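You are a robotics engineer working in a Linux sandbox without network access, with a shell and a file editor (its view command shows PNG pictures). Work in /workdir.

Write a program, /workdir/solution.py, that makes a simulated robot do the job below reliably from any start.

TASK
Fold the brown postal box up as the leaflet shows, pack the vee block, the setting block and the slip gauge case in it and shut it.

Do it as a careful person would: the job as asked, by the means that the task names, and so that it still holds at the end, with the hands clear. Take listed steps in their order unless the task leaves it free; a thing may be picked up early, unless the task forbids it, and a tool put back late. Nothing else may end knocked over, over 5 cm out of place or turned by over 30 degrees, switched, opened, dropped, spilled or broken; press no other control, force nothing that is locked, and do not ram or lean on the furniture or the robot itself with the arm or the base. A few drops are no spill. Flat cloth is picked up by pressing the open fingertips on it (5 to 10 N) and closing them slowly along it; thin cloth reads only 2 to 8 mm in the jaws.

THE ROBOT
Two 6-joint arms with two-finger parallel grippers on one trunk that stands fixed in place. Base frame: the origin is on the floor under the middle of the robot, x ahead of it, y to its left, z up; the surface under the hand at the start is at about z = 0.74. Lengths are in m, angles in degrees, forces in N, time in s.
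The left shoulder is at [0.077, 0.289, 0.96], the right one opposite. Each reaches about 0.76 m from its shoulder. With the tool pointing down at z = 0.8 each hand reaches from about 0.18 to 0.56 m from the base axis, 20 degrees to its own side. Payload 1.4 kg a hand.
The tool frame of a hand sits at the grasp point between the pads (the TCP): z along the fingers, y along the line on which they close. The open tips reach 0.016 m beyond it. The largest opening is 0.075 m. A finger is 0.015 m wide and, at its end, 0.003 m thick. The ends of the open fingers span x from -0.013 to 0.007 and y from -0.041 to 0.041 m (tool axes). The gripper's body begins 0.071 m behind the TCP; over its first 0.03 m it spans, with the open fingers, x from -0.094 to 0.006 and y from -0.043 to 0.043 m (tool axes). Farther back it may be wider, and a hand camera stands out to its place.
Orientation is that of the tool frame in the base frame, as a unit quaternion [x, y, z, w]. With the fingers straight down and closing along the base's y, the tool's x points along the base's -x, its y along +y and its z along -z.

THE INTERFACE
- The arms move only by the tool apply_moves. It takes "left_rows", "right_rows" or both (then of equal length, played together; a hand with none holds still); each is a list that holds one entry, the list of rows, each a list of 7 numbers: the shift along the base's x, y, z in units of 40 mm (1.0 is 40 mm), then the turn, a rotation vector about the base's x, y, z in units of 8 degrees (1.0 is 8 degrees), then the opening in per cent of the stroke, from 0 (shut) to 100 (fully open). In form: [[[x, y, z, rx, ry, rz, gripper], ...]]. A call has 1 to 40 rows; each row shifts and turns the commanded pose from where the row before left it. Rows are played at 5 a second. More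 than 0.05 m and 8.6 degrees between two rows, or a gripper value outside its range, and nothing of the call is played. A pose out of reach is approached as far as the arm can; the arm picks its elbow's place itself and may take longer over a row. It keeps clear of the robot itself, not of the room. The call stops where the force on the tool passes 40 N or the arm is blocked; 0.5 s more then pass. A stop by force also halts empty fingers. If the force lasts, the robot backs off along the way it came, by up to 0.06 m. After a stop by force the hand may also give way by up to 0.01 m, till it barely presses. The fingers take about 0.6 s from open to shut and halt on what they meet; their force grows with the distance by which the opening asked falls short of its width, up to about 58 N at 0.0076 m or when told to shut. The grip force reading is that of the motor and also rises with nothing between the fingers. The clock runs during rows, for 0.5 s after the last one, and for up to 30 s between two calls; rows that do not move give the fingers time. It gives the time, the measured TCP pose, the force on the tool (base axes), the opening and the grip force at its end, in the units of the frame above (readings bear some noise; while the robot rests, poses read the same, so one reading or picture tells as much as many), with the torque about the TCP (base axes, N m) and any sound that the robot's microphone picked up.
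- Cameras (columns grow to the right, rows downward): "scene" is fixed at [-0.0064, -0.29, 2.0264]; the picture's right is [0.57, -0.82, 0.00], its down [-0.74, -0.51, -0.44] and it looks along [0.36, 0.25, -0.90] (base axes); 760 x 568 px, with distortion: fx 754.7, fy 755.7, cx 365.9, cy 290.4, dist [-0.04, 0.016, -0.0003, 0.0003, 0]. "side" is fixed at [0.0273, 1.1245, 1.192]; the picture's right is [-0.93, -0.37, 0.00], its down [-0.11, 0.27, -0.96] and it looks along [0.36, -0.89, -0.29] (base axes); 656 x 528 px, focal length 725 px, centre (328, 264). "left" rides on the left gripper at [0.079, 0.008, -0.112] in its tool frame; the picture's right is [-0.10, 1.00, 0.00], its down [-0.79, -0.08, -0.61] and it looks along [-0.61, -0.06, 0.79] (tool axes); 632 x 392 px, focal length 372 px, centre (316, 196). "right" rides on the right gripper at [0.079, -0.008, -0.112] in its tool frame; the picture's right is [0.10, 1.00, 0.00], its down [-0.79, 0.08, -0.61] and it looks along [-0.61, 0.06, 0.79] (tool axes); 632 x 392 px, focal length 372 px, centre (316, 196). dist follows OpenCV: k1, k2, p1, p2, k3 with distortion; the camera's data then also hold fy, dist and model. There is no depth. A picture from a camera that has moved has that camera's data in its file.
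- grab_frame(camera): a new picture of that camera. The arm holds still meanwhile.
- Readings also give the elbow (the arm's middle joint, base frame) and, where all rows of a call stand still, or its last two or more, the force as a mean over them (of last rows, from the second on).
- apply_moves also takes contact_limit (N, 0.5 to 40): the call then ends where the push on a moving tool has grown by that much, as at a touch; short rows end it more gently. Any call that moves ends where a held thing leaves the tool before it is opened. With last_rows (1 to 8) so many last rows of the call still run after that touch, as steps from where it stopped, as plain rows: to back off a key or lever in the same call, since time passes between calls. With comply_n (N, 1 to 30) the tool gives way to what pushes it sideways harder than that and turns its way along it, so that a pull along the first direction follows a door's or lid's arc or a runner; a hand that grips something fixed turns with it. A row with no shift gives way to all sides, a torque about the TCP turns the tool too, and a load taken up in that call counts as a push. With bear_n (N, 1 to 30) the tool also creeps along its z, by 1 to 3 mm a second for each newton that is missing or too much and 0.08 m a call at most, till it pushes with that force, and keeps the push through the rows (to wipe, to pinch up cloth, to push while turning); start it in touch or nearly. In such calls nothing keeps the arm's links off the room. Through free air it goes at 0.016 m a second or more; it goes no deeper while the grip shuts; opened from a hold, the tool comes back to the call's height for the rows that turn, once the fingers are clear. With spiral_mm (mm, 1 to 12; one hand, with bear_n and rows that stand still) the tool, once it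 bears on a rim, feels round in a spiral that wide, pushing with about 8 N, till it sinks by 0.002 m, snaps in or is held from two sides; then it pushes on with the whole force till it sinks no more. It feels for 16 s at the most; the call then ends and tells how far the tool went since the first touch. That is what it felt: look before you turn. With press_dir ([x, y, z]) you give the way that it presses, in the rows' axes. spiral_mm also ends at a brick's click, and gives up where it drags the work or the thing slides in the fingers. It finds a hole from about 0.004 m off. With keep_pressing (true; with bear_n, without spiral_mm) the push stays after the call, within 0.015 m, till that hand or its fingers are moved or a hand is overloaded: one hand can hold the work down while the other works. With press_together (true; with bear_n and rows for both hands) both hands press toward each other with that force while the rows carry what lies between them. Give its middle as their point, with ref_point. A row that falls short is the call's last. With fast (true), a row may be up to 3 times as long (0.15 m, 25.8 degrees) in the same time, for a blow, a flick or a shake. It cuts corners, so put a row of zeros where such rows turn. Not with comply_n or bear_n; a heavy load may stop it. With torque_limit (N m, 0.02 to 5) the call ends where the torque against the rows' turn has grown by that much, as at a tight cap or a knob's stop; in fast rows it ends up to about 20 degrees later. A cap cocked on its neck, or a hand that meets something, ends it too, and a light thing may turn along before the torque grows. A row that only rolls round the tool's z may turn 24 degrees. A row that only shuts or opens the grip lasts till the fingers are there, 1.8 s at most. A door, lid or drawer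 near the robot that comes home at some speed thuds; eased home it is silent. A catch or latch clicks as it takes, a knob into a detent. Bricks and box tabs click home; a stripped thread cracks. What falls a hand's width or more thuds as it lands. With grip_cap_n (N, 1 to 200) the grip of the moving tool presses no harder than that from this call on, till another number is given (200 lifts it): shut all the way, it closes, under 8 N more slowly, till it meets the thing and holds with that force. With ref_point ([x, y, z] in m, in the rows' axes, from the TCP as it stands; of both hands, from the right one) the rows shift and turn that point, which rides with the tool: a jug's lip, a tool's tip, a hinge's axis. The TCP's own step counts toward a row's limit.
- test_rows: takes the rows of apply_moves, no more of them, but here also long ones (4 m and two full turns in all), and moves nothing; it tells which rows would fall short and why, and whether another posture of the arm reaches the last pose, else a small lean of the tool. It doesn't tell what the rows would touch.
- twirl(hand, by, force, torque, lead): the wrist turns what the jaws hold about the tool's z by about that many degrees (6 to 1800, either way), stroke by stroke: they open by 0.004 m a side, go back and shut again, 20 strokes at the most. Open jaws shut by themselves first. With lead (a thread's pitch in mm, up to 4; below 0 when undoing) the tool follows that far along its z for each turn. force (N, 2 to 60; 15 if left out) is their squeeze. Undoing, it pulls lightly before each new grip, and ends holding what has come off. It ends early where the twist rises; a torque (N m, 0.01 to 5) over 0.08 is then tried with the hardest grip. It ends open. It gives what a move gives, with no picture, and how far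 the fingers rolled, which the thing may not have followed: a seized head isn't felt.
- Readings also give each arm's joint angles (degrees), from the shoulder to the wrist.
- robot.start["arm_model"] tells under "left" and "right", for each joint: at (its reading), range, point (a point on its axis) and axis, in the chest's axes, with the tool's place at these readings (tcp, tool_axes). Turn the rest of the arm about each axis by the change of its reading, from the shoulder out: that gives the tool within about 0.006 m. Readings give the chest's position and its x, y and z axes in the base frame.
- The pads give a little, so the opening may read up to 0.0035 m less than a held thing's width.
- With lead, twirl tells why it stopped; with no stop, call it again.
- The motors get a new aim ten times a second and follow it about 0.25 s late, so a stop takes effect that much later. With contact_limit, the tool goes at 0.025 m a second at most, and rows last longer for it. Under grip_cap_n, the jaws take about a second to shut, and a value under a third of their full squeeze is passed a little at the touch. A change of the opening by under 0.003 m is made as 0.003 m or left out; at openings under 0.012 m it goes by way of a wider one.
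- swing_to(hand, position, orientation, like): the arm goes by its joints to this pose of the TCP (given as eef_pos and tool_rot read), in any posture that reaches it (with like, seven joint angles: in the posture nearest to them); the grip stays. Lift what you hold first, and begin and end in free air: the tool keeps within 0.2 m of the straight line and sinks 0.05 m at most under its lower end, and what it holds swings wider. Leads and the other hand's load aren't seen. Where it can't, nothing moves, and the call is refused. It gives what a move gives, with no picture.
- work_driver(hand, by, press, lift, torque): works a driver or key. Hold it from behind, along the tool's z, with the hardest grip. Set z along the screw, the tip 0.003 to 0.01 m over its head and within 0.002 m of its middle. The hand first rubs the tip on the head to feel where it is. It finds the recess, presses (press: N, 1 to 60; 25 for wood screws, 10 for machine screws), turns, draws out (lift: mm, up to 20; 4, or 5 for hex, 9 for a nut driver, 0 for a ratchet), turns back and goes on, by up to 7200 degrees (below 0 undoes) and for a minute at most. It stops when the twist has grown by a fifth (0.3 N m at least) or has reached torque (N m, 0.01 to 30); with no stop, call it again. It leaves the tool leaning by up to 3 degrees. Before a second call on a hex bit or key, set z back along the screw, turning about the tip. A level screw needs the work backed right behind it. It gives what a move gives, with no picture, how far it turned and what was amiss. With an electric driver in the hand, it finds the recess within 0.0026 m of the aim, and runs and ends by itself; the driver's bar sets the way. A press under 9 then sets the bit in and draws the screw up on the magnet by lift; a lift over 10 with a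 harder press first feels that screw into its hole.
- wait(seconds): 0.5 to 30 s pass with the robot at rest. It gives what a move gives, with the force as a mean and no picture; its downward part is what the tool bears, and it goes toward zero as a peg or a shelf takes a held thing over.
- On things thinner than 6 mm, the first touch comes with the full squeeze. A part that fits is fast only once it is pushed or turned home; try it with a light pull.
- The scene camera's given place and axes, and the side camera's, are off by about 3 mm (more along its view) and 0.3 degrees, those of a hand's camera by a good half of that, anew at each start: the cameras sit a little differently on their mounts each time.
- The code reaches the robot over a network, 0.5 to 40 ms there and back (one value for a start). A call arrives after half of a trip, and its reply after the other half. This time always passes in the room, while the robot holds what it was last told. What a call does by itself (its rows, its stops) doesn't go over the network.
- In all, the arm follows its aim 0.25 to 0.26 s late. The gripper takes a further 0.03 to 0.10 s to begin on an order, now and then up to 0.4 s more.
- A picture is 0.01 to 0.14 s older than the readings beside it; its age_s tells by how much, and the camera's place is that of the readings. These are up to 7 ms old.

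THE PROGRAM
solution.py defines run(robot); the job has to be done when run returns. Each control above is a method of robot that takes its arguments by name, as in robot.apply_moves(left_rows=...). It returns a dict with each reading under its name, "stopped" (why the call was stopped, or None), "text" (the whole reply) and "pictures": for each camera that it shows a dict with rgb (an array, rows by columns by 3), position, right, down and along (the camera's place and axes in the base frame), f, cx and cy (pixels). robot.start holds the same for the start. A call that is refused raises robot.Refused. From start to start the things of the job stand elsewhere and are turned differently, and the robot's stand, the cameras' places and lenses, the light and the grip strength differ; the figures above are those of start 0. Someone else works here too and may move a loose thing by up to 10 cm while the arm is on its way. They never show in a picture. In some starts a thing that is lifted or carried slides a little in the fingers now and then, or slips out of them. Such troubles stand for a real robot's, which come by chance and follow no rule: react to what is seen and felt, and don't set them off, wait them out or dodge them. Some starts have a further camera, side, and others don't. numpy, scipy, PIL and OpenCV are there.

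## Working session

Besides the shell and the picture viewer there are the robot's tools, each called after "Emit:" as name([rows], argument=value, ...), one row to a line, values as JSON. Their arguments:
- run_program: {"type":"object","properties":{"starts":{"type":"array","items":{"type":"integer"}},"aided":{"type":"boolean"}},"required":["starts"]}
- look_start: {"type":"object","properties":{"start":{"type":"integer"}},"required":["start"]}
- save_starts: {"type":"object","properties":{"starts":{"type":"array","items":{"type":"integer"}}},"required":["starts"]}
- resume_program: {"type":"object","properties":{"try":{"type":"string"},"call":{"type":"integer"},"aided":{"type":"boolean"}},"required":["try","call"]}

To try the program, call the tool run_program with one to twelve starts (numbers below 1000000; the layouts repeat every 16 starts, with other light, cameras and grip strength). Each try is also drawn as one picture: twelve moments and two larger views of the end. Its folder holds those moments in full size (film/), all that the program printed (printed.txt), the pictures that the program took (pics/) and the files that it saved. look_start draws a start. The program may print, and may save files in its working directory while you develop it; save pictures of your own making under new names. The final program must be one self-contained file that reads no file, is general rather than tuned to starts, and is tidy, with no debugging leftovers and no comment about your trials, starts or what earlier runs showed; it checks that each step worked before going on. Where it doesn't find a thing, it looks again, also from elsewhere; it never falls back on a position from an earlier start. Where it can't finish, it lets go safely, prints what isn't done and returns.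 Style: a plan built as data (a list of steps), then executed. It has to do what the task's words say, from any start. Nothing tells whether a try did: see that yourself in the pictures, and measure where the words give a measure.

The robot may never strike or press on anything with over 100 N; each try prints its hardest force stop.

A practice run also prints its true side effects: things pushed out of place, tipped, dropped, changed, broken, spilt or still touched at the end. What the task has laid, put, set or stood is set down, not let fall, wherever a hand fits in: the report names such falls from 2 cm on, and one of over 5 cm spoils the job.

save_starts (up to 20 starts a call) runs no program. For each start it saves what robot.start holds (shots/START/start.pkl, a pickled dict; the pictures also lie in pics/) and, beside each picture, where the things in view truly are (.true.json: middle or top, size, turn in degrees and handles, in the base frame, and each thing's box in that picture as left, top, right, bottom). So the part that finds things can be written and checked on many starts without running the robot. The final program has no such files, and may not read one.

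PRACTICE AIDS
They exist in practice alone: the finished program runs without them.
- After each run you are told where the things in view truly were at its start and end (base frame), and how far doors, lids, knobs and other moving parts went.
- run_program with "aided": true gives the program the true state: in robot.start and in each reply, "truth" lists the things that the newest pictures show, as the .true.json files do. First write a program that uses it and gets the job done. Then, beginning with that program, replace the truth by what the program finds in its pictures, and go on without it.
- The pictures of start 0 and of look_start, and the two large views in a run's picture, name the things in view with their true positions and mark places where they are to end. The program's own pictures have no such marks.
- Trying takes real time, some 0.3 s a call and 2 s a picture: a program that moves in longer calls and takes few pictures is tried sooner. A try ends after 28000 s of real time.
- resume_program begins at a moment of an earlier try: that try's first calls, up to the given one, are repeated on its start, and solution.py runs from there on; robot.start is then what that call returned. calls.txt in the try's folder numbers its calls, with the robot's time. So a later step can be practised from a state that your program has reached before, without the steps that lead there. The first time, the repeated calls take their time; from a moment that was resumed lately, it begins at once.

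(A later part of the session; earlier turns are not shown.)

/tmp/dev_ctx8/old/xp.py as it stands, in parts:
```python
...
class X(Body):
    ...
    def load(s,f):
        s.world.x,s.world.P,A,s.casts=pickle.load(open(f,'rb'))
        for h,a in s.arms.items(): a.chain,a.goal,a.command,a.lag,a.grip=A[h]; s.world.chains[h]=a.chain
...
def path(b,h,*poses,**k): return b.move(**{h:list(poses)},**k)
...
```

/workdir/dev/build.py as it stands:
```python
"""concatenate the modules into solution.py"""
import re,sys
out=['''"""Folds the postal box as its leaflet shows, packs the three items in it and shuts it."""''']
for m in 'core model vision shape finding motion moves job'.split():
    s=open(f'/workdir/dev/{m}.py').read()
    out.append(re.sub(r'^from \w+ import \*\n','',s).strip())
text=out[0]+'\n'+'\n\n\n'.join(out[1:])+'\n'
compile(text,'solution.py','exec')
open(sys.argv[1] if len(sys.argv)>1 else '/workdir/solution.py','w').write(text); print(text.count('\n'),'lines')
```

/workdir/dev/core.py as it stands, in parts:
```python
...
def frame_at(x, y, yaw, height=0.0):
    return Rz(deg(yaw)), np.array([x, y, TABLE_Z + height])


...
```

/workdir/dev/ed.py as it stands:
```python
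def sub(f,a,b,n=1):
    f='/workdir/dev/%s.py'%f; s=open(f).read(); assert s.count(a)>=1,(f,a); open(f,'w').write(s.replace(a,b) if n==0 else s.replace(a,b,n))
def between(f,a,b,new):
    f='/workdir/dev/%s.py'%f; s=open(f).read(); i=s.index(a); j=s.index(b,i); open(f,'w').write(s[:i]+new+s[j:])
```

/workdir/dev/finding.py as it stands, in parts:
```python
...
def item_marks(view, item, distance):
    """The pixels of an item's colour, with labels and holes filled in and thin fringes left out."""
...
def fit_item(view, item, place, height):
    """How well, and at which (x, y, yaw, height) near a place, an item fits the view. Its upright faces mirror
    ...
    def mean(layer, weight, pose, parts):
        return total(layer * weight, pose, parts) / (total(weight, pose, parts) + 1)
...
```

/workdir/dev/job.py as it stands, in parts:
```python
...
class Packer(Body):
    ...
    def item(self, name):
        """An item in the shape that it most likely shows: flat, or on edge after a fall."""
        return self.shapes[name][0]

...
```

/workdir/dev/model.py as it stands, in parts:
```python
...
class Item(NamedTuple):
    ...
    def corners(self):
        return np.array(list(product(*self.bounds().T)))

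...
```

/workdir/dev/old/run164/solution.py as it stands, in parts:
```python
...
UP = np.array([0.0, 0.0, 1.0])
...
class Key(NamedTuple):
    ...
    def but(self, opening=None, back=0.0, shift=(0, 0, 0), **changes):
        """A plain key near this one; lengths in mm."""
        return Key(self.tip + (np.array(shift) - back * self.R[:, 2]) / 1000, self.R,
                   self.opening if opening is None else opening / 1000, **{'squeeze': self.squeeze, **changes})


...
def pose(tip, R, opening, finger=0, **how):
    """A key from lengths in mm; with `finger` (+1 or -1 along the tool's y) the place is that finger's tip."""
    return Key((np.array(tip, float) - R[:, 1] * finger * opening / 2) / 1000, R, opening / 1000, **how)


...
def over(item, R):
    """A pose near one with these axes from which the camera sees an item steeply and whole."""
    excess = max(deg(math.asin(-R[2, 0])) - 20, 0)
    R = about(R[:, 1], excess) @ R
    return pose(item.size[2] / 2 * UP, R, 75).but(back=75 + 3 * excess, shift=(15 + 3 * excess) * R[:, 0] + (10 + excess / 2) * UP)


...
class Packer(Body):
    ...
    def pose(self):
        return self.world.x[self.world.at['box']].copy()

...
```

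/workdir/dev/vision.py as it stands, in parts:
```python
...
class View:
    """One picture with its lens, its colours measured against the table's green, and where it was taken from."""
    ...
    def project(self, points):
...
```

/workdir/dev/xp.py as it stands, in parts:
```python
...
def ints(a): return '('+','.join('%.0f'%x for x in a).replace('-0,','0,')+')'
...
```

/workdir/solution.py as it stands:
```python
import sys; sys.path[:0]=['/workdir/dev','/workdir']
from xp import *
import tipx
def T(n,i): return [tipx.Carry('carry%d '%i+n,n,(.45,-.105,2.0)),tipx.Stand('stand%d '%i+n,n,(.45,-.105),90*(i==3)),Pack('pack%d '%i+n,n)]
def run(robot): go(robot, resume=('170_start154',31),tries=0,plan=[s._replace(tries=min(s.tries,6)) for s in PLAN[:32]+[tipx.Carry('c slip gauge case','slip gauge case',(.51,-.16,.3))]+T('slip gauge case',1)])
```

View /workdir/v/a.png

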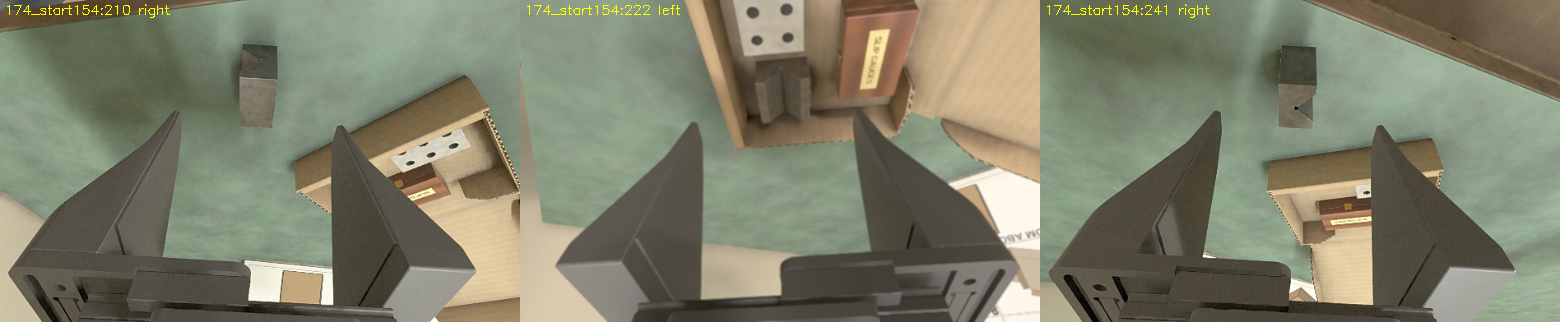

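```bash
cd /workdir/dev && python3 - <<'E'
from ed import *
sub('moves','''    return pose(item.size[2] / 2 * UP, R, 75).but(back=75 + 3 * excess, shift=(15 + 3 * excess) * R[:, 0] + (10 + excess / 2) * UP)
''','''    rise = 10 + excess / 2 + 35 * abs(R[2, 1])
    return pose(item.size[2] / 2 * UP, R, 75).but(back=75 + 3 * excess, shift=(15 + 3 * excess) * R[:, 0] + rise * UP)
''')
E
cd ..
python3 dev/build.py && wc solution.py && python3 -m pyflakes solution.py 2>/dev/null; diff <(cat dev/old/run164/{job,moves}.py) <(cat dev/{job,moves}.py) | grep '^>' | cut -c1-170 | head -70; timeout 500 python3 dev/mock.py 2 4 10 15 | cut -c1-200
```

```text
2334 lines
  2334  15073 120210 solution.py
>         self.shapes, self.handled = {name: [item] for name, item in ITEMS.items()}, None
> 
>     def item(self, name):
>         """An item in the shape that it most likely shows: flat, or on edge after a fall."""
>         return self.shapes[name][0]
>         """Whether an item lies flat in its own place in the box, clear of where the wings and the flap go."""
>         return block_gaps(np.array(ITEMS[name].cell), 1000 * corners).max() == 0 and not self.item(name).on_edge()
>         self.blocks = {name: (*frame_at(*self.places[name]), self.item(name).bounds()) for name in names}
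>         found = find_items(view, self.shapes, allowed, level, self.places)
>         for name, (place, item) in found.items():
>             self.places[name] = place
>             self.shapes[name].sort(key=lambda shape: shape != item)
>             view.hide(put(frame_at(*place), 1.2 * self.item(name).corners()))
>         was, shape = self.places[item], self.item(item)
>         if self.item(item) != shape:
>             raise Trouble(f'the {item} lies on another face')
>         now[2] -= shape.period() * round((now[2] - was[2]) / shape.period())
>     def gripped(self, hand):
>         least, most = self.item(self.handled).span()
>         if not least < self.arms[hand].opening < most:
>             raise Trouble(f'the {self.handled} is not in the fingers')
>         self.laden = self.laden or self.wanted(hand)
> 
>     def set_down(self, hand):
>         self.gripped(hand)
>         self.laden, self.shapes[self.handled] = None, [ITEMS[self.handled]]
> 
>         self.handled = item
>         self.handled = None
>         """Put back what is held, and take both hands clear. An item that was being handled may have tipped."""
>         if name := self.handled:
>             self.shapes[name], self.handled = [ITEMS[name], ITEMS[name].tipped()], None
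>             if self.laden and self.arms[hand].opening > 0.012:
>         """Better places for an item, the best first, each with the ways to carry it there, or else to push it."""
>             return hands_over(self.item(name), local(self.places[name]), local(goal), rise, (0, -18, 18))
>             return nudges(self.item(name), local(self.places[name]), turn, stroke, deg(bearing(place[:2] - foot) - place[2]))
>         gain = (cost[0] - cost) * (rise < 40) * (1 - 0.5 * np.abs(np.sin(rad(2 * turns))))
>         """Lay an item flat, clear of the box's sweeps and of the other items, and within easy reach as far as there is need."""
>             if choice.room >= 3 and not packer.item(self.name).on_edge():
>     rise = 10 + excess / 2 + 35 * abs(R[2, 1])
>     return pose(item.size[2] / 2 * UP, R, 75).but(back=75 + 3 * excess, shift=(15 + 3 * excess) * R[:, 0] + rise * UP)
> 
> 
> def landing(item):
>     """The frame in which an item is let go so that it lies flat at the origin: one on edge is tipped past its balance."""
>     if not item.on_edge():
>         return np.eye(3), np.zeros(3)
>     return Rx(-48), -(item.size[2] * np.eye(3) + item.size[1] * Rx(-48))[:, 1] / 2000
>         low = pose((8 * R[0, 2], 0, item.size[2] - 15 if item.on_edge() else 4 + 6 * abs(R[0, 2])), R, 0, squeeze=50)
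>             high(1, gate, note='trim'), high(1, end[1], note='trim'), *[key.within(landing(item)).within(end) for key in leave]]
>     return variants(way, heading=range(-32, 33, 8), lean=(10, 30, 45, 55, 62), roll=range(0, 360, 90))
> def draws(shift, force=6):
>     """Press on the blank with the shut fingers and draw it along the table."""
>     pull = 0.55 * force * unit(shift) - force * UP
>         on = pose((0, 30, 3), Rz(heading) @ Ry(-lean) @ Rz(roll) @ DOWN, 0)
>     return variants(way, heading=range(0, 360, 20), lean=(0, 20, 40), roll=range(0, 360, 90))
left: []
left: []
left: []
left: []
2 moves 5 aside 5 4 tight [] | [] LEFT [] t=896 real=63
4 moves 3 aside 3 4 tight [] | [] LEFT [] t=842 real=56
10 moves 7 aside 6 1 tight [' 2 merit 99 #77 (400,110,'] | [] LEFT [] t=835 real=54
15 moves 3 aside 3 1 tight [] | [] LEFT [] t=824 real=45
```

```bash
cd /workdir && mkdir -p dev/old/run176 && cp dev/{core,model,vision,shape,finding,motion,moves,job}.py solution.py dev/old/run176/
```

```text
(no output)
```

Emit:
run_program(starts=[160,161,162,163,164,165,166,167])

```text
start 160: the program ran to its end; ended at 1206 s after 517 calls; force stops 0; side effects: none; picture: runs/176_start160/film.png
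truly, at the start (base frame, m): brown postal box middle [0.37, 0.101, 0.741], turned 39.0 degrees; vee block middle [0.513, -0.14, 0.752], turned -109.0 degrees; brown postal box inside top [0.369, 0.102, 0.743], turned 39.0 degrees; setting block middle [0.63, -0.214, 0.75], turned -19.0 degrees; slip gauge case middle [0.442, -0.224, 0.751], turned 87.0 degrees; brown postal box left side middle [0.292, 0.038, 0.741], turned to 0.0 degrees (shut 90.0, open 0.0); brown postal box back wall middle [0.314, 0.171, 0.741], turned to -0.0 degrees (shut 90.0, open 0.0); brown postal box left back ear middle [0.236, 0.108, 0.741], turned to 0.0 degrees (shut 90.0, open 0.0); brown postal box front wall middle [0.427, 0.03, 0.741], turned to -0.0 degrees (shut 90.0, open 0.0); brown postal box left front ear middle [0.349, -0.034, 0.741], turned to 0.0 degrees (shut 90.0, open 0.0); brown postal box wall top middle [0.441, 0.012, 0.741], turned to 0.0 degrees (shut 90.0, open 0.0); brown postal box right side middle [0.449, 0.163, 0.741], turned to 0.0 degrees (shut 90.0, open 0.0); brown postal box inner wall middle [0.455, -0.005, 0.741], turned to 0.0 degrees (shut 90.0, open 0.0); brown postal box right back ear middle [0.393, 0.233, 0.741], turned to 0.0 degrees (shut 90.0, open 0.0); brown postal box lid middle [0.26, 0.238, 0.741], turned to 0.0 degrees (shut 90.0, open 0.0); brown postal box left lid wing middle [0.188, 0.183, 0.741], turned to 0.0 degrees (shut 90.0, open 0.0)
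truly, at the end (base frame, m): brown postal box middle [0.395, 0.069, 0.741], turned -13.0 degrees; vee block middle [0.424, 0.035, 0.755], turned -103.0 degrees; brown postal box inside top [0.395, 0.071, 0.743], turned -13.0 degrees; setting block middle [0.358, 0.05, 0.753], turned -13.0 degrees; slip gauge case middle [0.399, 0.102, 0.754], turned -13.0 degrees; brown postal box left back ear middle [0.353, 0.15, 0.759], turned to 89.4 degrees (shut 90.0, open 0.0); brown postal box back wall middle [0.412, 0.14, 0.761], turned to 86.9 degrees (shut 90.0, open 0.0); brown postal box left lid wing middle [0.322, 0.092, 0.762], turned to 93.9 degrees (shut 90.0, open 0.0); brown postal box left side middle [0.316, 0.088, 0.761], turned to 91.9 degrees (shut 90.0, open 0.0); brown postal box wall top middle [0.379, 0.003, 0.779], turned to 92.2 degrees (shut 90.0, open 0.0); brown postal box right back ear middle [0.468, 0.122, 0.76], turned to 89.3 degrees (shut 90.0, open 0.0); brown postal box lid middle [0.396, 0.076, 0.776], turned to 95.9 degrees (shut 90.0, open 0.0); brown postal box front wall middle [0.378, 0.0, 0.761], turned to 89.2 degrees (shut 90.0, open 0.0); brown postal box left front ear middle [0.323, 0.016, 0.759], turned to 89.5 degrees (shut 90.0, open 0.0); brown postal box inner wall middle [0.38, 0.006, 0.76], turned to 86.7 degrees (shut 90.0, open 0.0); brown postal box lid flap middle [0.381, 0.011, 0.758], turned to 83.5 degrees (shut 90.0, open 0.0)
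truly, parts that move: brown postal box left side turns from 90 (shut) to 0 (open) degrees: 0 at the start, -0.7 to 151.1 on the way, 91.9 at the end; brown postal box back wall turns from 90 (shut) to 0 (open) degrees: -0 at the start, -0.3 to 90.7 on the way, 86.9 at the end; brown postal box left back ear turns from 90 (shut) to 0 (open) degrees: 0 at the start, -37.2 to 89.4 on the way, 89.4 at the end; brown postal box front wall turns from 90 (shut) to 0 (open) degrees: -0 at the start, -0 to 90.7 on the way, 89.2 at the end; brown postal box left front ear turns from 90 (shut) to 0 (open) degrees: 0 at the start, -37.6 to 90 on the way, 89.5 at the end; brown postal box wall top turns from 90 (shut) to 0 (open) degrees: 0 at the start, 0 to 97.9 on the way, 92.2 at the end; brown postal box right side turns from 90 (shut) to 0 (open) degrees: 0 at the start, 0 to 142.2 on the way, 91.4 at the end; brown postal box inner wall turns from 90 (shut) to 0 (open) degrees: 0 at the start, 0 to 114.3 on the way, 86.7 at the end

start 161: the program ran to its end; ended at 1168 s after 507 calls; force stops 0; side effects: none; picture: runs/176_start161/film.png
truly, at the start (base frame, m): brown postal box middle [0.343, 0.082, 0.741], turned 138.0 degrees; vee block middle [0.474, 0.008, 0.752], turned 50.0 degrees; brown postal box inside top [0.342, 0.08, 0.743], turned 138.0 degrees; setting block middle [0.447, -0.17, 0.75], turned 129.0 degrees; slip gauge case middle [0.571, -0.044, 0.751], turned 41.0 degrees; brown postal box right side middle [0.268, 0.149, 0.741], turned to 0.0 degrees (shut 90.0, open 0.0); brown postal box back wall middle [0.282, 0.014, 0.741], turned to -0.0 degrees (shut 90.0, open 0.0); brown postal box front wall middle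 [0.403, 0.149, 0.741], turned to -0.0 degrees (shut 90.0, open 0.0); brown postal box right back ear middle [0.208, 0.082, 0.741], turned to 0.0 degrees (shut 90.0, open 0.0); brown postal box right front ear middle [0.329, 0.217, 0.741], turned to 0.0 degrees (shut 90.0, open 0.0); brown postal box left lid wing middle [0.291, -0.112, 0.741], turned to 0.0 degrees (shut 90.0, open 0.0); brown postal box wall top middle [0.418, 0.166, 0.741], turned to 0.0 degrees (shut 90.0, open 0.0); brown postal box left side middle [0.418, 0.014, 0.741], turned to 0.0 degrees (shut 90.0, open 0.0); brown postal box inner wall middle [0.433, 0.182, 0.741], turned to 0.0 degrees (shut 90.0, open 0.0); brown postal box left back ear middle [0.358, -0.052, 0.741], turned to 0.0 degrees (shut 90.0, open 0.0); brown postal box left front ear middle [0.479, 0.083, 0.741], turned to 0.0 degrees (shut 90.0, open 0.0)
truly, at the end (base frame, m): brown postal box middle [0.4, 0.067, 0.741], turned -13.0 degrees; vee block middle [0.432, 0.037, 0.755], turned -12.0 degrees; brown postal box inside top [0.401, 0.069, 0.743], turned -13.0 degrees; setting block middle [0.367, 0.049, 0.753], turned 167.0 degrees; slip gauge case middle [0.407, 0.102, 0.754], turned -13.0 degrees; brown postal box left back ear middle [0.358, 0.147, 0.759], turned to 89.4 degrees (shut 90.0, open 0.0); box leaflet middle [0.606, 0.417, 0.873], turned -43.0 degrees; brown postal box back wall middle [0.417, 0.138, 0.761], turned to 86.9 degrees (shut 90.0, open 0.0); brown postal box left lid wing middle [0.327, 0.09, 0.762], turned to 93.1 degrees (shut 90.0, open 0.0); brown postal box left side middle [0.322, 0.086, 0.761], turned to 92.0 degrees (shut 90.0, open 0.0); brown postal box wall top middle [0.384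, 0.001, 0.78], turned to 88.9 degrees (shut 90.0, open 0.0); brown postal box right back ear middle [0.474, 0.12, 0.76], turned to 89.3 degrees (shut 90.0, open 0.0); brown postal box front wall middle [0.384, -0.003, 0.761], turned to 89.2 degrees (shut 90.0, open 0.0); brown postal box lid middle [0.402, 0.074, 0.776], turned to 95.9 degrees (shut 90.0, open 0.0); brown postal box left front ear middle [0.329, 0.014, 0.759], turned to 89.5 degrees (shut 90.0, open 0.0); brown postal box inner wall middle [0.385, 0.004, 0.761], turned to 90.0 degrees (shut 90.0, open 0.0)
truly, parts that move: brown postal box right side turns from 90 (shut) to 0 (open) degrees: 0 at the start, 0 to 149.9 on the way, 89.9 at the end; brown postal box back wall turns from 90 (shut) to 0 (open) degrees: -0 at the start, -0.1 to 90.7 on the way, 86.9 at the end; brown postal box front wall turns from 90 (shut) to 0 (open) degrees: -0 at the start, -0 to 90.7 on the way, 89.2 at the end; brown postal box right back ear turns from 90 (shut) to 0 (open) degrees: 0 at the start, -40.5 to 89.3 on the way, 89.3 at the end; brown postal box right front ear turns from 90 (shut) to 0 (open) degrees: 0 at the start, -41 to 91.5 on the way, 89.5 at the end; brown postal box left lid wing turns from 90 (shut) to 0 (open) degrees: 0 at the start, 0 to 141.7 on the way, 93.1 at the end; brown postal box wall top turns from 90 (shut) to 0 (open) degrees: 0 at the start, 0 to 98.1 on the way, 88.9 at the end; brown postal box left side turns from 90 (shut) to 0 (open) degrees: 0 at the start, -0.1 to 149.5 on the way, 92 at the end

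start 162: the program ran to its end; ended at 1220 s after 546 calls; force stops 0; side effects: none; picture: runs/176_start162/film.png
truly, at the start (base frame, m): brown postal box middle [0.536, 0.079, 0.741], turned 134.0 degrees; vee block middle [0.641, -0.195, 0.752], turned 4.0 degrees; brown postal box inside top [0.535, 0.078, 0.743], turned 134.0 degrees; setting block middle [0.576, -0.114, 0.75], turned 121.0 degrees; slip gauge case middle [0.718, -0.002, 0.751], turned 96.0 degrees; brown postal box lid flap middle [0.352, -0.101, 0.741], turned to -0.0 degrees (shut 90.0, open 0.0); brown postal box right back ear middle [0.402, 0.088, 0.741], turned to 0.0 degrees (shut 90.0, open 0.0); brown postal box right side middle [0.466, 0.151, 0.741], turned to 0.0 degrees (shut 90.0, open 0.0); brown postal box left lid wing middle [0.472, -0.111, 0.741], turned to 0.0 degrees (shut 90.0, open 0.0); brown postal box lid middle [0.41, -0.044, 0.741], turned to -0.0 degrees (shut 90.0, open 0.0); brown postal box right lid wing middle [0.345, 0.019, 0.741], turned to 0.0 degrees (shut 90.0, open 0.0); brown postal box right front ear middle [0.532, 0.215, 0.741], turned to -0.0 degrees (shut 90.0, open 0.0); brown postal box back wall middle [0.471, 0.015, 0.741], turned to -0.0 degrees (shut 90.0, open 0.0); brown postal box left back ear middle [0.542, -0.056, 0.741], turned to 0.0 degrees (shut 90.0, open 0.0); brown postal box front wall middle [0.601, 0.142, 0.741], turned to -0.0 degrees (shut 90.0, open 0.0); brown postal box wall top middle [0.617, 0.158, 0.741], turned to -0.0 degrees (shut 90.0, open 0.0)
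truly, at the end (base frame, m): brown postal box middle [0.458, 0.072, 0.741], turned -13.0 degrees; vee block middle [0.49, 0.039, 0.755], turned -12.0 degrees; brown postal box inside top [0.458, 0.074, 0.743], turned -13.0 degrees; setting block middle [0.422, 0.056, 0.753], turned 168.0 degrees; slip gauge case middle [0.469, 0.114, 0.754], turned -11.0 degrees; brown postal box left back ear middle [0.415, 0.152, 0.759], turned to 89.4 degrees (shut 90.0, open 0.0); brown postal box back wall middle [0.474, 0.143, 0.761], turned to 86.9 degrees (shut 90.0, open 0.0); brown postal box left lid wing middle [0.384, 0.094, 0.762], turned to 89.1 degrees (shut 90.0, open 0.0); brown postal box left side middle [0.379, 0.09, 0.761], turned to 92.0 degrees (shut 90.0, open 0.0); brown postal box wall top middle [0.443, 0.005, 0.779], turned to 92.2 degrees (shut 90.0, open 0.0); brown postal box lid middle [0.46, 0.079, 0.776], turned to 95.9 degrees (shut 90.0, open 0.0); brown postal box left front ear middle [0.387, 0.018, 0.759], turned to 89.5 degrees (shut 90.0, open 0.0); brown postal box front wall middle [0.442, 0.002, 0.761], turned to 89.2 degrees (shut 90.0, open 0.0); brown postal box right back ear middle [0.531, 0.126, 0.76], turned to 89.3 degrees (shut 90.0, open 0.0); brown postal box inner wall middle [0.444, 0.009, 0.76], turned to 86.7 degrees (shut 90.0, open 0.0); brown postal box lid flap middle [0.445, 0.013, 0.758], turned to 83.4 degrees (shut 90.0, open 0.0)
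truly, parts that move: brown postal box lid flap turns from 90 (shut) to 0 (open) degrees: -0 at the start, -1.4 to 111.9 on the way, 83.4 at the end; brown postal box right back ear turns from 90 (shut) to 0 (open) degrees: 0 at the start, -39.6 to 89.3 on the way, 89.3 at the end; brown postal box right side turns from 90 (shut) to 0 (open) degrees: 0 at the start, 0 to 148.8 on the way, 90.7 at the end; brown postal box left lid wing turns from 90 (shut) to 0 (open) degrees: 0 at the start, -0.1 to 126.6 on the way, 89.1 at the end; brown postal box lid turns from 90 (shut) to 0 (open) degrees: -0 at the start, -0.7 to 95.9 on the way, 95.9 at the end; brown postal box right lid wing turns from 90 (shut) to 0 (open) degrees: 0 at the start, 0 to 142.8 on the way, 93.2 at the end; brown postal box right front ear turns from 90 (shut) to 0 (open) degrees: -0 at the start, -36.6 to 103.7 on the way, 89.5 at the end; brown postal box back wall turns from 90 (shut) to 0 (open) degrees: -0 at the start, -0.3 to 90.7 on the way, 86.9 at the end

start 163: the program ran to its end; ended at 1143 s after 506 calls; force stops 0; side effects: none; picture: runs/176_start163/film.png
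truly, at the start (base frame, m): brown postal box middle [0.397, 0.093, 0.741], turned -73.0 degrees; vee block middle [0.354, -0.113, 0.752], turned 177.0 degrees; brown postal box inside top [0.398, 0.093, 0.743], turned -73.0 degrees; setting block middle [0.438, -0.135, 0.75], turned -26.0 degrees; slip gauge case middle [0.566, -0.158, 0.751], turned -71.0 degrees; brown postal box inner wall middle [0.267, 0.054, 0.741], turned to -0.0 degrees (shut 90.0, open 0.0); brown postal box wall top middle [0.288, 0.06, 0.741], turned to -0.0 degrees (shut 90.0, open 0.0); brown postal box front wall middle [0.31, 0.066, 0.741], turned to -0.0 degrees (shut 90.0, open 0.0); brown postal box right front ear middle [0.338, -0.03, 0.741], turned to 0.0 degrees (shut 90.0, open 0.0); brown postal box left front ear middle [0.28, 0.162, 0.741], turned to -0.0 degrees (shut 90.0, open 0.0); brown postal box left side middle [0.368, 0.189, 0.741], turned to 0.0 degrees (shut 90.0, open 0.0); brown postal box right side middle [0.426, -0.004, 0.741], turned to 0.0 degrees (shut 90.0, open 0.0); brown postal box back wall middle [0.484, 0.119, 0.741], turned to -0.0 degrees (shut 90.0, open 0.0); brown postal box left back ear middle [0.454, 0.215, 0.741], turned to 0.0 degrees (shut 90.0, open 0.0); brown postal box right back ear middle [0.512, 0.022, 0.741], turned to 0.0 degrees (shut 90.0, open 0.0); brown postal box lid middle [0.566, 0.143, 0.741], turned to -0.0 degrees (shut 90.0, open 0.0)
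truly, at the end (base frame, m): brown postal box middle [0.44, 0.07, 0.741], turned -13.0 degrees; vee block middle [0.468, 0.042, 0.755], turned -103.0 degrees; brown postal box inside top [0.44, 0.072, 0.743], turned -13.0 degrees; setting block middle [0.404, 0.05, 0.753], turned -13.0 degrees; slip gauge case middle [0.451, 0.104, 0.754], turned -13.0 degrees; brown postal box left back ear middle [0.398, 0.15, 0.759], turned to 89.5 degrees (shut 90.0, open 0.0); brown postal box back wall middle [0.456, 0.14, 0.761], turned to 89.0 degrees (shut 90.0, open 0.0); brown postal box left lid wing middle [0.367, 0.091, 0.762], turned to 93.2 degrees (shut 90.0, open 0.0); brown postal box left side middle [0.361, 0.088, 0.761], turned to 92.0 degrees (shut 90.0, open 0.0); brown postal box wall top middle [0.424, 0.003, 0.779], turned to 90.7 degrees (shut 90.0, open 0.0); brown postal box lid middle [0.441, 0.075, 0.776], turned to 93.6 degrees (shut 90.0, open 0.0); brown postal box left front ear middle [0.368, 0.016, 0.759], turned to 89.5 degrees (shut 90.0, open 0.0); brown postal box front wall middle [0.423, 0.0, 0.761], turned to 89.2 degrees (shut 90.0, open 0.0); brown postal box right back ear middle [0.514, 0.123, 0.76], turned to 89.4 degrees (shut 90.0, open 0.0); brown postal box inner wall middle [0.425, 0.007, 0.761], turned to 88.3 degrees (shut 90.0, open 0.0); brown postal box lid flap middle [0.426, 0.011, 0.758], turned to 86.3 degrees (shut 90.0, open 0.0)
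truly, parts that move: brown postal box inner wall turns from 90 (shut) to 0 (open) degrees: -0 at the start, -0 to 112.3 on the way, 88.3 at the end; brown postal box wall top turns from 90 (shut) to 0 (open) degrees: -0 at the start, -0 to 97.9 on the way, 90.7 at the end; brown postal box front wall turns from 90 (shut) to 0 (open) degrees: -0 at the start, -0 to 90.7 on the way, 89.2 at the end; brown postal box right front ear turns from 90 (shut) to 0 (open) degrees: 0 at the start, -34.4 to 90.9 on the way, 89.5 at the end; brown postal box left front ear turns from 90 (shut) to 0 (open) degrees: -0 at the start, -39.9 to 91.3 on the way, 89.5 at the end; brown postal box left side turns from 90 (shut) to 0 (open) degrees: 0 at the start, 0 to 145.7 on the way, 92 at the end; brown postal box right side turns from 90 (shut) to 0 (open) degrees: 0 at the start, 0 to 150.3 on the way, 89.3 at the end; brown postal box back wall turns from 90 (shut) to 0 (open) degrees: -0 at the start, -0.1 to 90.7 on the way, 89 at the end

start 164: the program ran to its end; ended at 1190 s after 522 calls; force stops 0; side effects: none; picture: runs/176_start164/film.png
truly, at the start (base frame, m): brown postal box middle [0.377, 0.148, 0.741], turned -55.0 degrees; vee block middle [0.652, -0.135, 0.752], turned -51.0 degrees; brown postal box inside top [0.378, 0.149, 0.743], turned -55.0 degrees; setting block middle [0.594, -0.062, 0.75], turned -152.0 degrees; slip gauge case middle [0.717, -0.023, 0.751], turned 67.0 degrees; brown postal box left side middle [0.319, 0.23, 0.741], turned to 0.0 degrees (shut 90.0, open 0.0); brown postal box left back ear middle [0.393, 0.282, 0.741], turned to 0.0 degrees (shut 90.0, open 0.0); brown postal box back wall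 middle [0.451, 0.2, 0.741], turned to -0.0 degrees (shut 90.0, open 0.0); brown postal box left front ear middle [0.244, 0.177, 0.741], turned to 0.0 degrees (shut 90.0, open 0.0); brown postal box front wall middle [0.303, 0.096, 0.741], turned to -0.0 degrees (shut 90.0, open 0.0); brown postal box wall top middle [0.284, 0.083, 0.741], turned to 0.0 degrees (shut 90.0, open 0.0); brown postal box inner wall middle [0.266, 0.07, 0.741], turned to 0.0 degrees (shut 90.0, open 0.0); brown postal box right front ear middle [0.36, 0.013, 0.741], turned to 0.0 degrees (shut 90.0, open 0.0); brown postal box right side middle [0.435, 0.066, 0.741], turned to 0.0 degrees (shut 90.0, open 0.0); brown postal box right back ear middle [0.508, 0.118, 0.741], turned to 0.0 degrees (shut 90.0, open 0.0); brown postal box left lid wing middle [0.471, 0.325, 0.741], turned to 0.0 degrees (shut 90.0, open 0.0)
truly, at the end (base frame, m): brown postal box middle [0.399, 0.148, 0.741], turned -11.0 degrees; vee block middle [0.436, 0.119, 0.755], turned -101.0 degrees; brown postal box inside top [0.4, 0.15, 0.743], turned -11.0 degrees; setting block middle [0.367, 0.133, 0.753], turned 170.0 degrees; slip gauge case middle [0.407, 0.19, 0.754], turned -10.0 degrees; brown postal box left back ear middle [0.354, 0.227, 0.759], turned to 89.4 degrees (shut 90.0, open 0.0); brown postal box back wall middle [0.413, 0.22, 0.761], turned to 86.8 degrees (shut 90.0, open 0.0); brown postal box left lid wing middle [0.325, 0.168, 0.763], turned to 91.8 degrees (shut 90.0, open 0.0); brown postal box left side middle [0.32, 0.164, 0.761], turned to 92.0 degrees (shut 90.0, open 0.0); brown postal box lid middle [0.401, 0.155, 0.777], turned to 94.9 degrees (shut 90.0, open 0.0); brown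 postal box right back ear middle [0.471, 0.204, 0.76], turned to 89.3 degrees (shut 90.0, open 0.0); brown postal box right lid wing middle [0.475, 0.139, 0.763], turned to 93.9 degrees (shut 90.0, open 0.0); brown postal box wall top middle [0.386, 0.081, 0.779], turned to 90.0 degrees (shut 90.0, open 0.0); brown postal box right side middle [0.479, 0.133, 0.761], turned to 91.2 degrees (shut 90.0, open 0.0); brown postal box lid flap middle [0.388, 0.089, 0.761], turned to 84.4 degrees (shut 90.0, open 0.0); brown postal box inner wall middle [0.387, 0.085, 0.761], turned to 88.9 degrees (shut 90.0, open 0.0)
truly, parts that move: brown postal box left side turns from 90 (shut) to 0 (open) degrees: 0 at the start, 0 to 150 on the way, 92 at the end; brown postal box left back ear turns from 90 (shut) to 0 (open) degrees: 0 at the start, -42.4 to 89.4 on the way, 89.4 at the end; brown postal box back wall turns from 90 (shut) to 0 (open) degrees: -0 at the start, -0.1 to 90.7 on the way, 86.8 at the end; brown postal box left front ear turns from 90 (shut) to 0 (open) degrees: 0 at the start, -39.7 to 90 on the way, 89.5 at the end; brown postal box front wall turns from 90 (shut) to 0 (open) degrees: -0 at the start, -0 to 90.8 on the way, 89.2 at the end; brown postal box wall top turns from 90 (shut) to 0 (open) degrees: 0 at the start, 0 to 97.8 on the way, 90 at the end; brown postal box inner wall turns from 90 (shut) to 0 (open) degrees: 0 at the start, 0 to 111.5 on the way, 88.9 at the end; brown postal box right front ear turns from 90 (shut) to 0 (open) degrees: 0 at the start, -32.4 to 90 on the way, 89.5 at the end

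start 165: the program ran to its end; ended at 1202 s after 532 calls; force stops 0; side effects: none; picture: runs/176_start165/film.png
truly, at the start (base frame, m): brown postal box middle [0.327, 0.159, 0.741], turned 156.0 degrees; vee block middle [0.552, 0.074, 0.752], turned 115.0 degrees; brown postal box inside top [0.326, 0.157, 0.743], turned 156.0 degrees; setting block middle [0.387, -0.158, 0.75], turned -143.0 degrees; slip gauge case middle [0.68, 0.029, 0.751], turned -40.0 degrees; brown postal box front wall middle [0.364, 0.242, 0.741], turned to -0.0 degrees (shut 90.0, open 0.0); brown postal box wall top middle [0.373, 0.262, 0.741], turned to -0.0 degrees (shut 90.0, open 0.0); brown postal box inner wall middle [0.382, 0.283, 0.741], turned to 0.0 degrees (shut 90.0, open 0.0); brown postal box right side middle [0.235, 0.2, 0.741], turned to 0.0 degrees (shut 90.0, open 0.0); brown postal box right front ear middle [0.272, 0.284, 0.741], turned to 0.0 degrees (shut 90.0, open 0.0); brown postal box left side middle [0.419, 0.118, 0.741], turned to 0.0 degrees (shut 90.0, open 0.0); brown postal box left front ear middle [0.456, 0.202, 0.741], turned to -0.0 degrees (shut 90.0, open 0.0); brown postal box back wall middle [0.29, 0.076, 0.741], turned to -0.0 degrees (shut 90.0, open 0.0); brown postal box right back ear middle [0.199, 0.117, 0.741], turned to 0.0 degrees (shut 90.0, open 0.0); brown postal box left back ear middle [0.382, 0.036, 0.741], turned to 0.0 degrees (shut 90.0, open 0.0); brown postal box lid middle [0.255, -0.002, 0.741], turned to -0.0 degrees (shut 90.0, open 0.0)
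truly, at the end (base frame, m): brown postal box middle [0.405, 0.052, 0.741], turned -13.0 degrees; vee block middle [0.434, 0.017, 0.755], turned 77.0 degrees; brown postal box inside top [0.405, 0.054, 0.743], turned -13.0 degrees; setting block middle [0.371, 0.034, 0.753], turned 167.0 degrees; slip gauge case middle [0.41, 0.089, 0.754], turned -12.0 degrees; box leaflet middle [0.566, 0.438, 0.873], turned -69.0 degrees; brown postal box left back ear middle [0.363, 0.132, 0.76], turned to 89.4 degrees (shut 90.0, open 0.0); brown postal box back wall middle [0.422, 0.123, 0.761], turned to 86.9 degrees (shut 90.0, open 0.0); brown postal box wall top middle [0.389, -0.015, 0.779], turned to 92.2 degrees (shut 90.0, open 0.0); brown postal box front wall middle [0.389, -0.018, 0.761], turned to 89.2 degrees (shut 90.0, open 0.0); brown postal box left front ear middle [0.334, -0.002, 0.76], turned to 89.5 degrees (shut 90.0, open 0.0); brown postal box inner wall middle [0.39, -0.011, 0.76], turned to 86.7 degrees (shut 90.0, open 0.0); brown postal box lid flap middle [0.391, -0.007, 0.758], turned to 83.4 degrees (shut 90.0, open 0.0); brown postal box left lid wing middle [0.331, 0.075, 0.762], turned to 89.1 degrees (shut 90.0, open 0.0); brown postal box right front ear middle [0.445, -0.028, 0.76], turned to 89.5 degrees (shut 90.0, open 0.0); brown postal box left side middle [0.326, 0.07, 0.761], turned to 91.7 degrees (shut 90.0, open 0.0)
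truly, parts that move: brown postal box front wall turns from 90 (shut) to 0 (open) degrees: -0 at the start, -0 to 90.7 on the way, 89.2 at the end; brown postal box wall top turns from 90 (shut) to 0 (open) degrees: -0 at the start, -0 to 97.9 on the way, 92.2 at the end; brown postal box inner wall turns from 90 (shut) to 0 (open) degrees: 0 at the start, 0 to 113.4 on the way, 86.7 at the end; brown postal box right side turns from 90 (shut) to 0 (open) degrees: 0 at the start, 0 to 148.5 on the way, 91.9 at the end; brown postal box right front ear turns from 90 (shut) to 0 (open) degrees: 0 at the start, -28.6 to 92.9 on the way, 89.5 at the end; brown postal box left side turns from 90 (shut) to 0 (open) degrees: 0 at the start, -0.8 to 148.1 on the way, 91.7 at the end; brown postal box left front ear turns from 90 (shut) to 0 (open) degrees: -0 at the start, -39.7 to 92.8 on the way, 89.5 at the end; brown postal box back wall turns from 90 (shut) to 0 (open) degrees: -0 at the start, -0.2 to 90.7 on the way, 86.9 at the end
roll the inner wall over: the right hand fell short

start 166: the program ran to its end; ended at 1290 s after 602 calls; force stops 1, the hardest at 40 N; side effects: none; picture: runs/176_start166/film.png
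truly, at the start (base frame, m): brown postal box middle [0.359, 0.158, 0.741], turned -47.0 degrees; vee block middle [0.534, 0.017, 0.752], turned -32.0 degrees; brown postal box inside top [0.36, 0.159, 0.743], turned -47.0 degrees; setting block middle [0.544, -0.196, 0.75], turned 86.0 degrees; slip gauge case middle [0.636, 0.139, 0.751], turned 136.0 degrees; brown postal box left side middle [0.29, 0.232, 0.741], turned to 0.0 degrees (shut 90.0, open 0.0); brown postal box right front ear middle [0.36, 0.022, 0.741], turned to 0.0 degrees (shut 90.0, open 0.0); brown postal box left front ear middle [0.223, 0.169, 0.741], turned to 0.0 degrees (shut 90.0, open 0.0); brown postal box front wall middle [0.292, 0.096, 0.741], turned to -0.0 degrees (shut 90.0, open 0.0); brown postal box wall top middle [0.276, 0.081, 0.741], turned to 0.0 degrees (shut 90.0, open 0.0); brown postal box inner wall middle [0.26, 0.066, 0.741], turned to 0.0 degrees (shut 90.0, open 0.0); brown postal box left back ear middle [0.356, 0.293, 0.741], turned to 0.0 degrees (shut 90.0, open 0.0); brown postal box back wall middle [0.425, 0.22, 0.741], turned to -0.0 degrees (shut 90.0, open 0.0); brown postal box right side middle [0.427, 0.084, 0.741], turned to 0.0 degrees (shut 90.0, open 0.0); brown postal box right back ear middle [0.493, 0.146, 0.741], turned to 0.0 degrees (shut 90.0, open 0.0); brown postal box left lid wing middle [0.428, 0.347, 0.741], turned to 0.0 degrees (shut 90.0, open 0.0)
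truly, at the end (base frame, m): brown postal box middle [0.396, 0.086, 0.741], turned -14.0 degrees; vee block middle [0.621, -0.125, 0.752], turned -73.0 degrees; brown postal box inside top [0.397, 0.088, 0.743], turned -14.0 degrees; setting block middle [0.544, -0.196, 0.75], turned 86.0 degrees; slip gauge case middle [0.458, -0.12, 0.751], turned 133.0 degrees; brown postal box lid flap middle [0.445, 0.286, 0.86], turned to 57.8 degrees (shut 90.0, open 0.0); brown postal box left lid wing middle [0.358, 0.248, 0.818], turned to 95.3 degrees (shut 90.0, open 0.0); brown postal box lid middle [0.433, 0.237, 0.805], turned to 0.8 degrees (shut 90.0, open 0.0); brown postal box right lid wing middle [0.505, 0.212, 0.818], turned to 95.7 degrees (shut 90.0, open 0.0); brown postal box left back ear middle [0.355, 0.168, 0.76], turned to 87.3 degrees (shut 90.0, open 0.0); box leaflet middle [0.582, 0.497, 0.873], turned -49.0 degrees; brown postal box back wall middle [0.417, 0.171, 0.753], turned to 36.9 degrees (shut 90.0, open 0.0); brown postal box left side middle [0.318, 0.106, 0.761], turned to 92.0 degrees (shut 90.0, open 0.0); brown postal box right back ear middle [0.471, 0.14, 0.76], turned to 86.1 degrees (shut 90.0, open 0.0); brown postal box wall top middle [0.38, 0.02, 0.78], turned to 90.1 degrees (shut 90.0, open 0.0); brown postal box front wall middle [0.379, 0.017, 0.761], turned to 89.2 degrees (shut 90.0, open 0.0)
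truly, parts that move: brown postal box left side turns from 90 (shut) to 0 (open) degrees: 0 at the start, 0 to 144.6 on the way, 92 at the end; brown postal box right front ear turns from 90 (shut) to 0 (open) degrees: 0 at the start, -42.7 to 93 on the way, 89.5 at the end; brown postal box left front ear turns from 90 (shut) to 0 (open) degrees: 0 at the start, -33.6 to 102.1 on the way, 89.5 at the end; brown postal box front wall turns from 90 (shut) to 0 (open) degrees: -0 at the start, -0.1 to 90.7 on the way, 89.2 at the end; brown postal box wall top turns from 90 (shut) to 0 (open) degrees: 0 at the start, 0 to 97.9 on the way, 90.1 at the end; brown postal box inner wall turns from 90 (shut) to 0 (open) degrees: 0 at the start, 0 to 115.7 on the way, 88.8 at the end; brown postal box left back ear turns from 90 (shut) to 0 (open) degrees: 0 at the start, -23.5 to 88.9 on the way, 87.3 at the end; brown postal box back wall turns from 90 (shut) to 0 (open) degrees: -0 at the start, -0.2 to 80.8 on the way, 36.9 at the end
roll the inner wall over: stopped in row 3 (left hand): the force on the tool passed its limit at 40 N (the readings are from after the stop); the commanded pose is now the measured one
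roll the inner wall over: the inner wall did not come down
roll the inner wall over: the inner wall did not come down
pack the vee block: the vee block has been moved
pack the vee block: the vee block has been moved
pack the vee block: the vee block has been moved
pack the vee block: the vee block has been moved
pack the vee block: the vee block has been moved
pack the vee block: the vee block has been moved
pack the vee block: the vee block has been moved
pack the vee block: the vee block has been moved
pack the vee block: the vee block has been moved
pack the vee block: the vee block has been moved
pack the vee block: the vee block has been moved
pack the vee block: the vee block has been moved
pack the vee block: the vee block has been moved
pack the vee block: the vee block has been moved
not done: pack the vee block
not done: pack the setting block
not done: pack the slip gauge case
not done: shut the lid

start 167: the program ran to its end; ended at 1143 s after 511 calls; force stops 0; side effects: none; picture: runs/176_start167/film.png
truly, at the start (base frame, m): brown postal box middle [0.376, 0.185, 0.741], turned -56.0 degrees; vee block middle [0.565, -0.147, 0.752], turned -65.0 degrees; brown postal box inside top [0.377, 0.186, 0.743], turned -56.0 degrees; setting block middle [0.505, -0.09, 0.75], turned 25.0 degrees; slip gauge case middle [0.554, 0.016, 0.751], turned 26.0 degrees; brown postal box left side middle [0.319, 0.268, 0.741], turned to 0.0 degrees (shut 90.0, open 0.0); brown postal box left front ear middle [0.244, 0.216, 0.741], turned to 0.0 degrees (shut 90.0, open 0.0); brown postal box front wall middle [0.301, 0.134, 0.741], turned to -0.0 degrees (shut 90.0, open 0.0); brown postal box wall top middle [0.282, 0.121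, 0.741], turned to 0.0 degrees (shut 90.0, open 0.0); brown postal box left back ear middle [0.394, 0.318, 0.741], turned to 0.0 degrees (shut 90.0, open 0.0); brown postal box back wall middle [0.451, 0.236, 0.741], turned to -0.0 degrees (shut 90.0, open 0.0); brown postal box inner wall middle [0.264, 0.109, 0.741], turned to 0.0 degrees (shut 90.0, open 0.0); brown postal box right side middle [0.432, 0.102, 0.741], turned to 0.0 degrees (shut 90.0, open 0.0); brown postal box right front ear middle [0.356, 0.05, 0.741], turned to 0.0 degrees (shut 90.0, open 0.0); brown postal box right back ear middle [0.507, 0.152, 0.741], turned to 0.0 degrees (shut 90.0, open 0.0); brown postal box left lid wing middle [0.472, 0.361, 0.741], turned to 0.0 degrees (shut 90.0, open 0.0)
truly, at the end (base frame, m): brown postal box middle [0.398, 0.109, 0.741], turned -11.0 degrees; vee block middle [0.429, 0.077, 0.755], turned -101.0 degrees; brown postal box inside top [0.398, 0.11, 0.743], turned -11.0 degrees; setting block middle [0.359, 0.088, 0.753], turned -19.0 degrees; slip gauge case middle [0.403, 0.145, 0.754], turned -10.0 degrees; brown postal box left back ear middle [0.353, 0.187, 0.759], turned to 89.4 degrees (shut 90.0, open 0.0); brown postal box back wall middle [0.412, 0.18, 0.761], turned to 87.6 degrees (shut 90.0, open 0.0); brown postal box left lid wing middle [0.323, 0.128, 0.762], turned to 90.9 degrees (shut 90.0, open 0.0); brown postal box left side middle [0.319, 0.124, 0.761], turned to 92.0 degrees (shut 90.0, open 0.0); brown postal box lid middle [0.399, 0.115, 0.776], turned to 95.3 degrees (shut 90.0, open 0.0); brown postal box right back ear middle [0.469, 0.164, 0.76], turned to 89.3 degrees (shut 90.0, open 0.0); brown postal box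 right lid wing middle [0.474, 0.099, 0.762], turned to 93.0 degrees (shut 90.0, open 0.0); brown postal box left front ear middle [0.328, 0.053, 0.759], turned to 89.5 degrees (shut 90.0, open 0.0); brown postal box right side middle [0.478, 0.093, 0.761], turned to 90.7 degrees (shut 90.0, open 0.0); brown postal box wall top middle [0.385, 0.042, 0.779], turned to 90.5 degrees (shut 90.0, open 0.0); brown postal box lid flap middle [0.386, 0.05, 0.758], turned to 84.2 degrees (shut 90.0, open 0.0)
truly, parts that move: brown postal box left side turns from 90 (shut) to 0 (open) degrees: 0 at the start, 0 to 150 on the way, 92 at the end; brown postal box left front ear turns from 90 (shut) to 0 (open) degrees: 0 at the start, -36.2 to 90 on the way, 89.5 at the end; brown postal box front wall turns from 90 (shut) to 0 (open) degrees: -0 at the start, -0.1 to 90.7 on the way, 89.2 at the end; brown postal box wall top turns from 90 (shut) to 0 (open) degrees: 0 at the start, 0 to 97.9 on the way, 90.5 at the end; brown postal box left back ear turns from 90 (shut) to 0 (open) degrees: 0 at the start, -33.6 to 89.4 on the way, 89.4 at the end; brown postal box back wall turns from 90 (shut) to 0 (open) degrees: -0 at the start, -0.1 to 90.7 on the way, 87.6 at the end; brown postal box inner wall turns from 90 (shut) to 0 (open) degrees: 0 at the start, 0 to 111.9 on the way, 88.5 at the end; brown postal box right side turns from 90 (shut) to 0 (open) degrees: 0 at the start, 0 to 152.1 on the way, 90.7 at the end
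pack the setting block: the setting block is not in the fingers
```

```bash
cd /workdir; P=runs/176_start166/pics; S=$(ls $P/*_scene.png | sort -t/ -k4 -n | tail -1); R=$(ls $P/*.png | sort -t/ -k4 -n | tail -5 | tr '\n' ' '); echo $S $R; python3 - $S $R <<'E'
import sys,json; sys.path.insert(0,'dev')
from xp import *
from PIL import Image
ims=[]
for f in sys.argv[2:4]:
    p=json.load(open(f[:-4]+'.json')); p['rgb']=np.array(Image.open(f).convert('RGB')); v=View(f.split('_')[-1][:-4],p)
    s,pose=fit_item(v,ITEMS['vee block'],[.621,-.125],0); print(f,round(s,2),ints(pose[:3]*[1000,1000,57.3]))
    C=v.project(put(frame_at(*pose),ITEMS['vee block'].corners())); C=C[0] if isinstance(C,tuple) else C; c=C.mean(0).astype(int); r=int(np.ptp(C,axis=0).max()*1.1)
    im=np.pad(p['rgb'],((200,200),(200,200),(0,0)))[c[1]-r+200:c[1]+r+200,c[0]-r+200:c[0]+r+200,::-1]; im=cv2.resize((255*(im/255.)**.7).astype(np.uint8),(360,360),interpolation=cv2.INTER_CUBIC)
    for q in (C-c+r+.5)*180/r: cv2.circle(im,tuple(int(x) for x in q),2,(0,0,255),-1)
    ims.append(im)
cv2.imwrite('v/a.png',np.hstack(ims))
E
```

```text
runs/176_start166/pics/642_scene.png runs/176_start166/pics/637_scene.png runs/176_start166/pics/639_right.png runs/176_start166/pics/642_scene.png runs/176_start166/pics/643_left.png runs/176_start166/pics/644_right.png
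runs/176_start166/pics/637_scene.png 0.94 (616,-128,17)
runs/176_start166/pics/639_right.png 0.57 (618,-130,-17)
```

View /workdir/v/a.png

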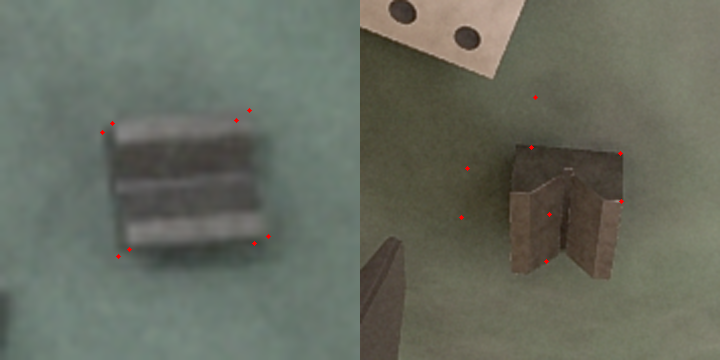

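```bash
cd /workdir && python3 - <<'E'
import sys,json; sys.path.insert(0,'dev')
from xp import *
from PIL import Image
f='runs/176_start166/pics/639_right.png'
p=json.load(open(f[:-4]+'.json')); p['rgb']=np.array(Image.open(f).convert('RGB')); v=View('right',p)
m=item_marks(v,ITEMS['vee block'],.22); print(v.cast*100)
g=lambda a:cv2.cvtColor(np.uint8(255*np.clip(a,0,1)),cv2.COLOR_GRAY2BGR)
cv2.imwrite('v/a.png',np.hstack([cv2.resize(i,(520,322)) for i in ((255*(v.rgb[...,::-1]/255.)**.7).astype(np.uint8),cv2.applyColorMap(g((v.warm+.1)/.6),cv2.COLORMAP_JET),g(m))]))
c=v.project(np.array([[.621,-.125,.76]])); c=(c[0] if isinstance(c,tuple) else c)[0].astype(int); print(c)
for n,a in (('warm',v.warm),('yellow',v.yellow)): print(n,ints(100*cv2.blur(a,(5,5))[c[1],c[0]-120:c[0]+121:12]))
E
```

```text
[-4.8 24.3]
[294 122]
warm (5,7,7,7,6,7,9,13,16,30,27,31,29,10,5,4,2,-1,-1,0,-1)
yellow (3,2,2,7,9,10,10,17,20,2,1,2,0,-4,-4,-2,-1,-1,0,-2,-1)
```

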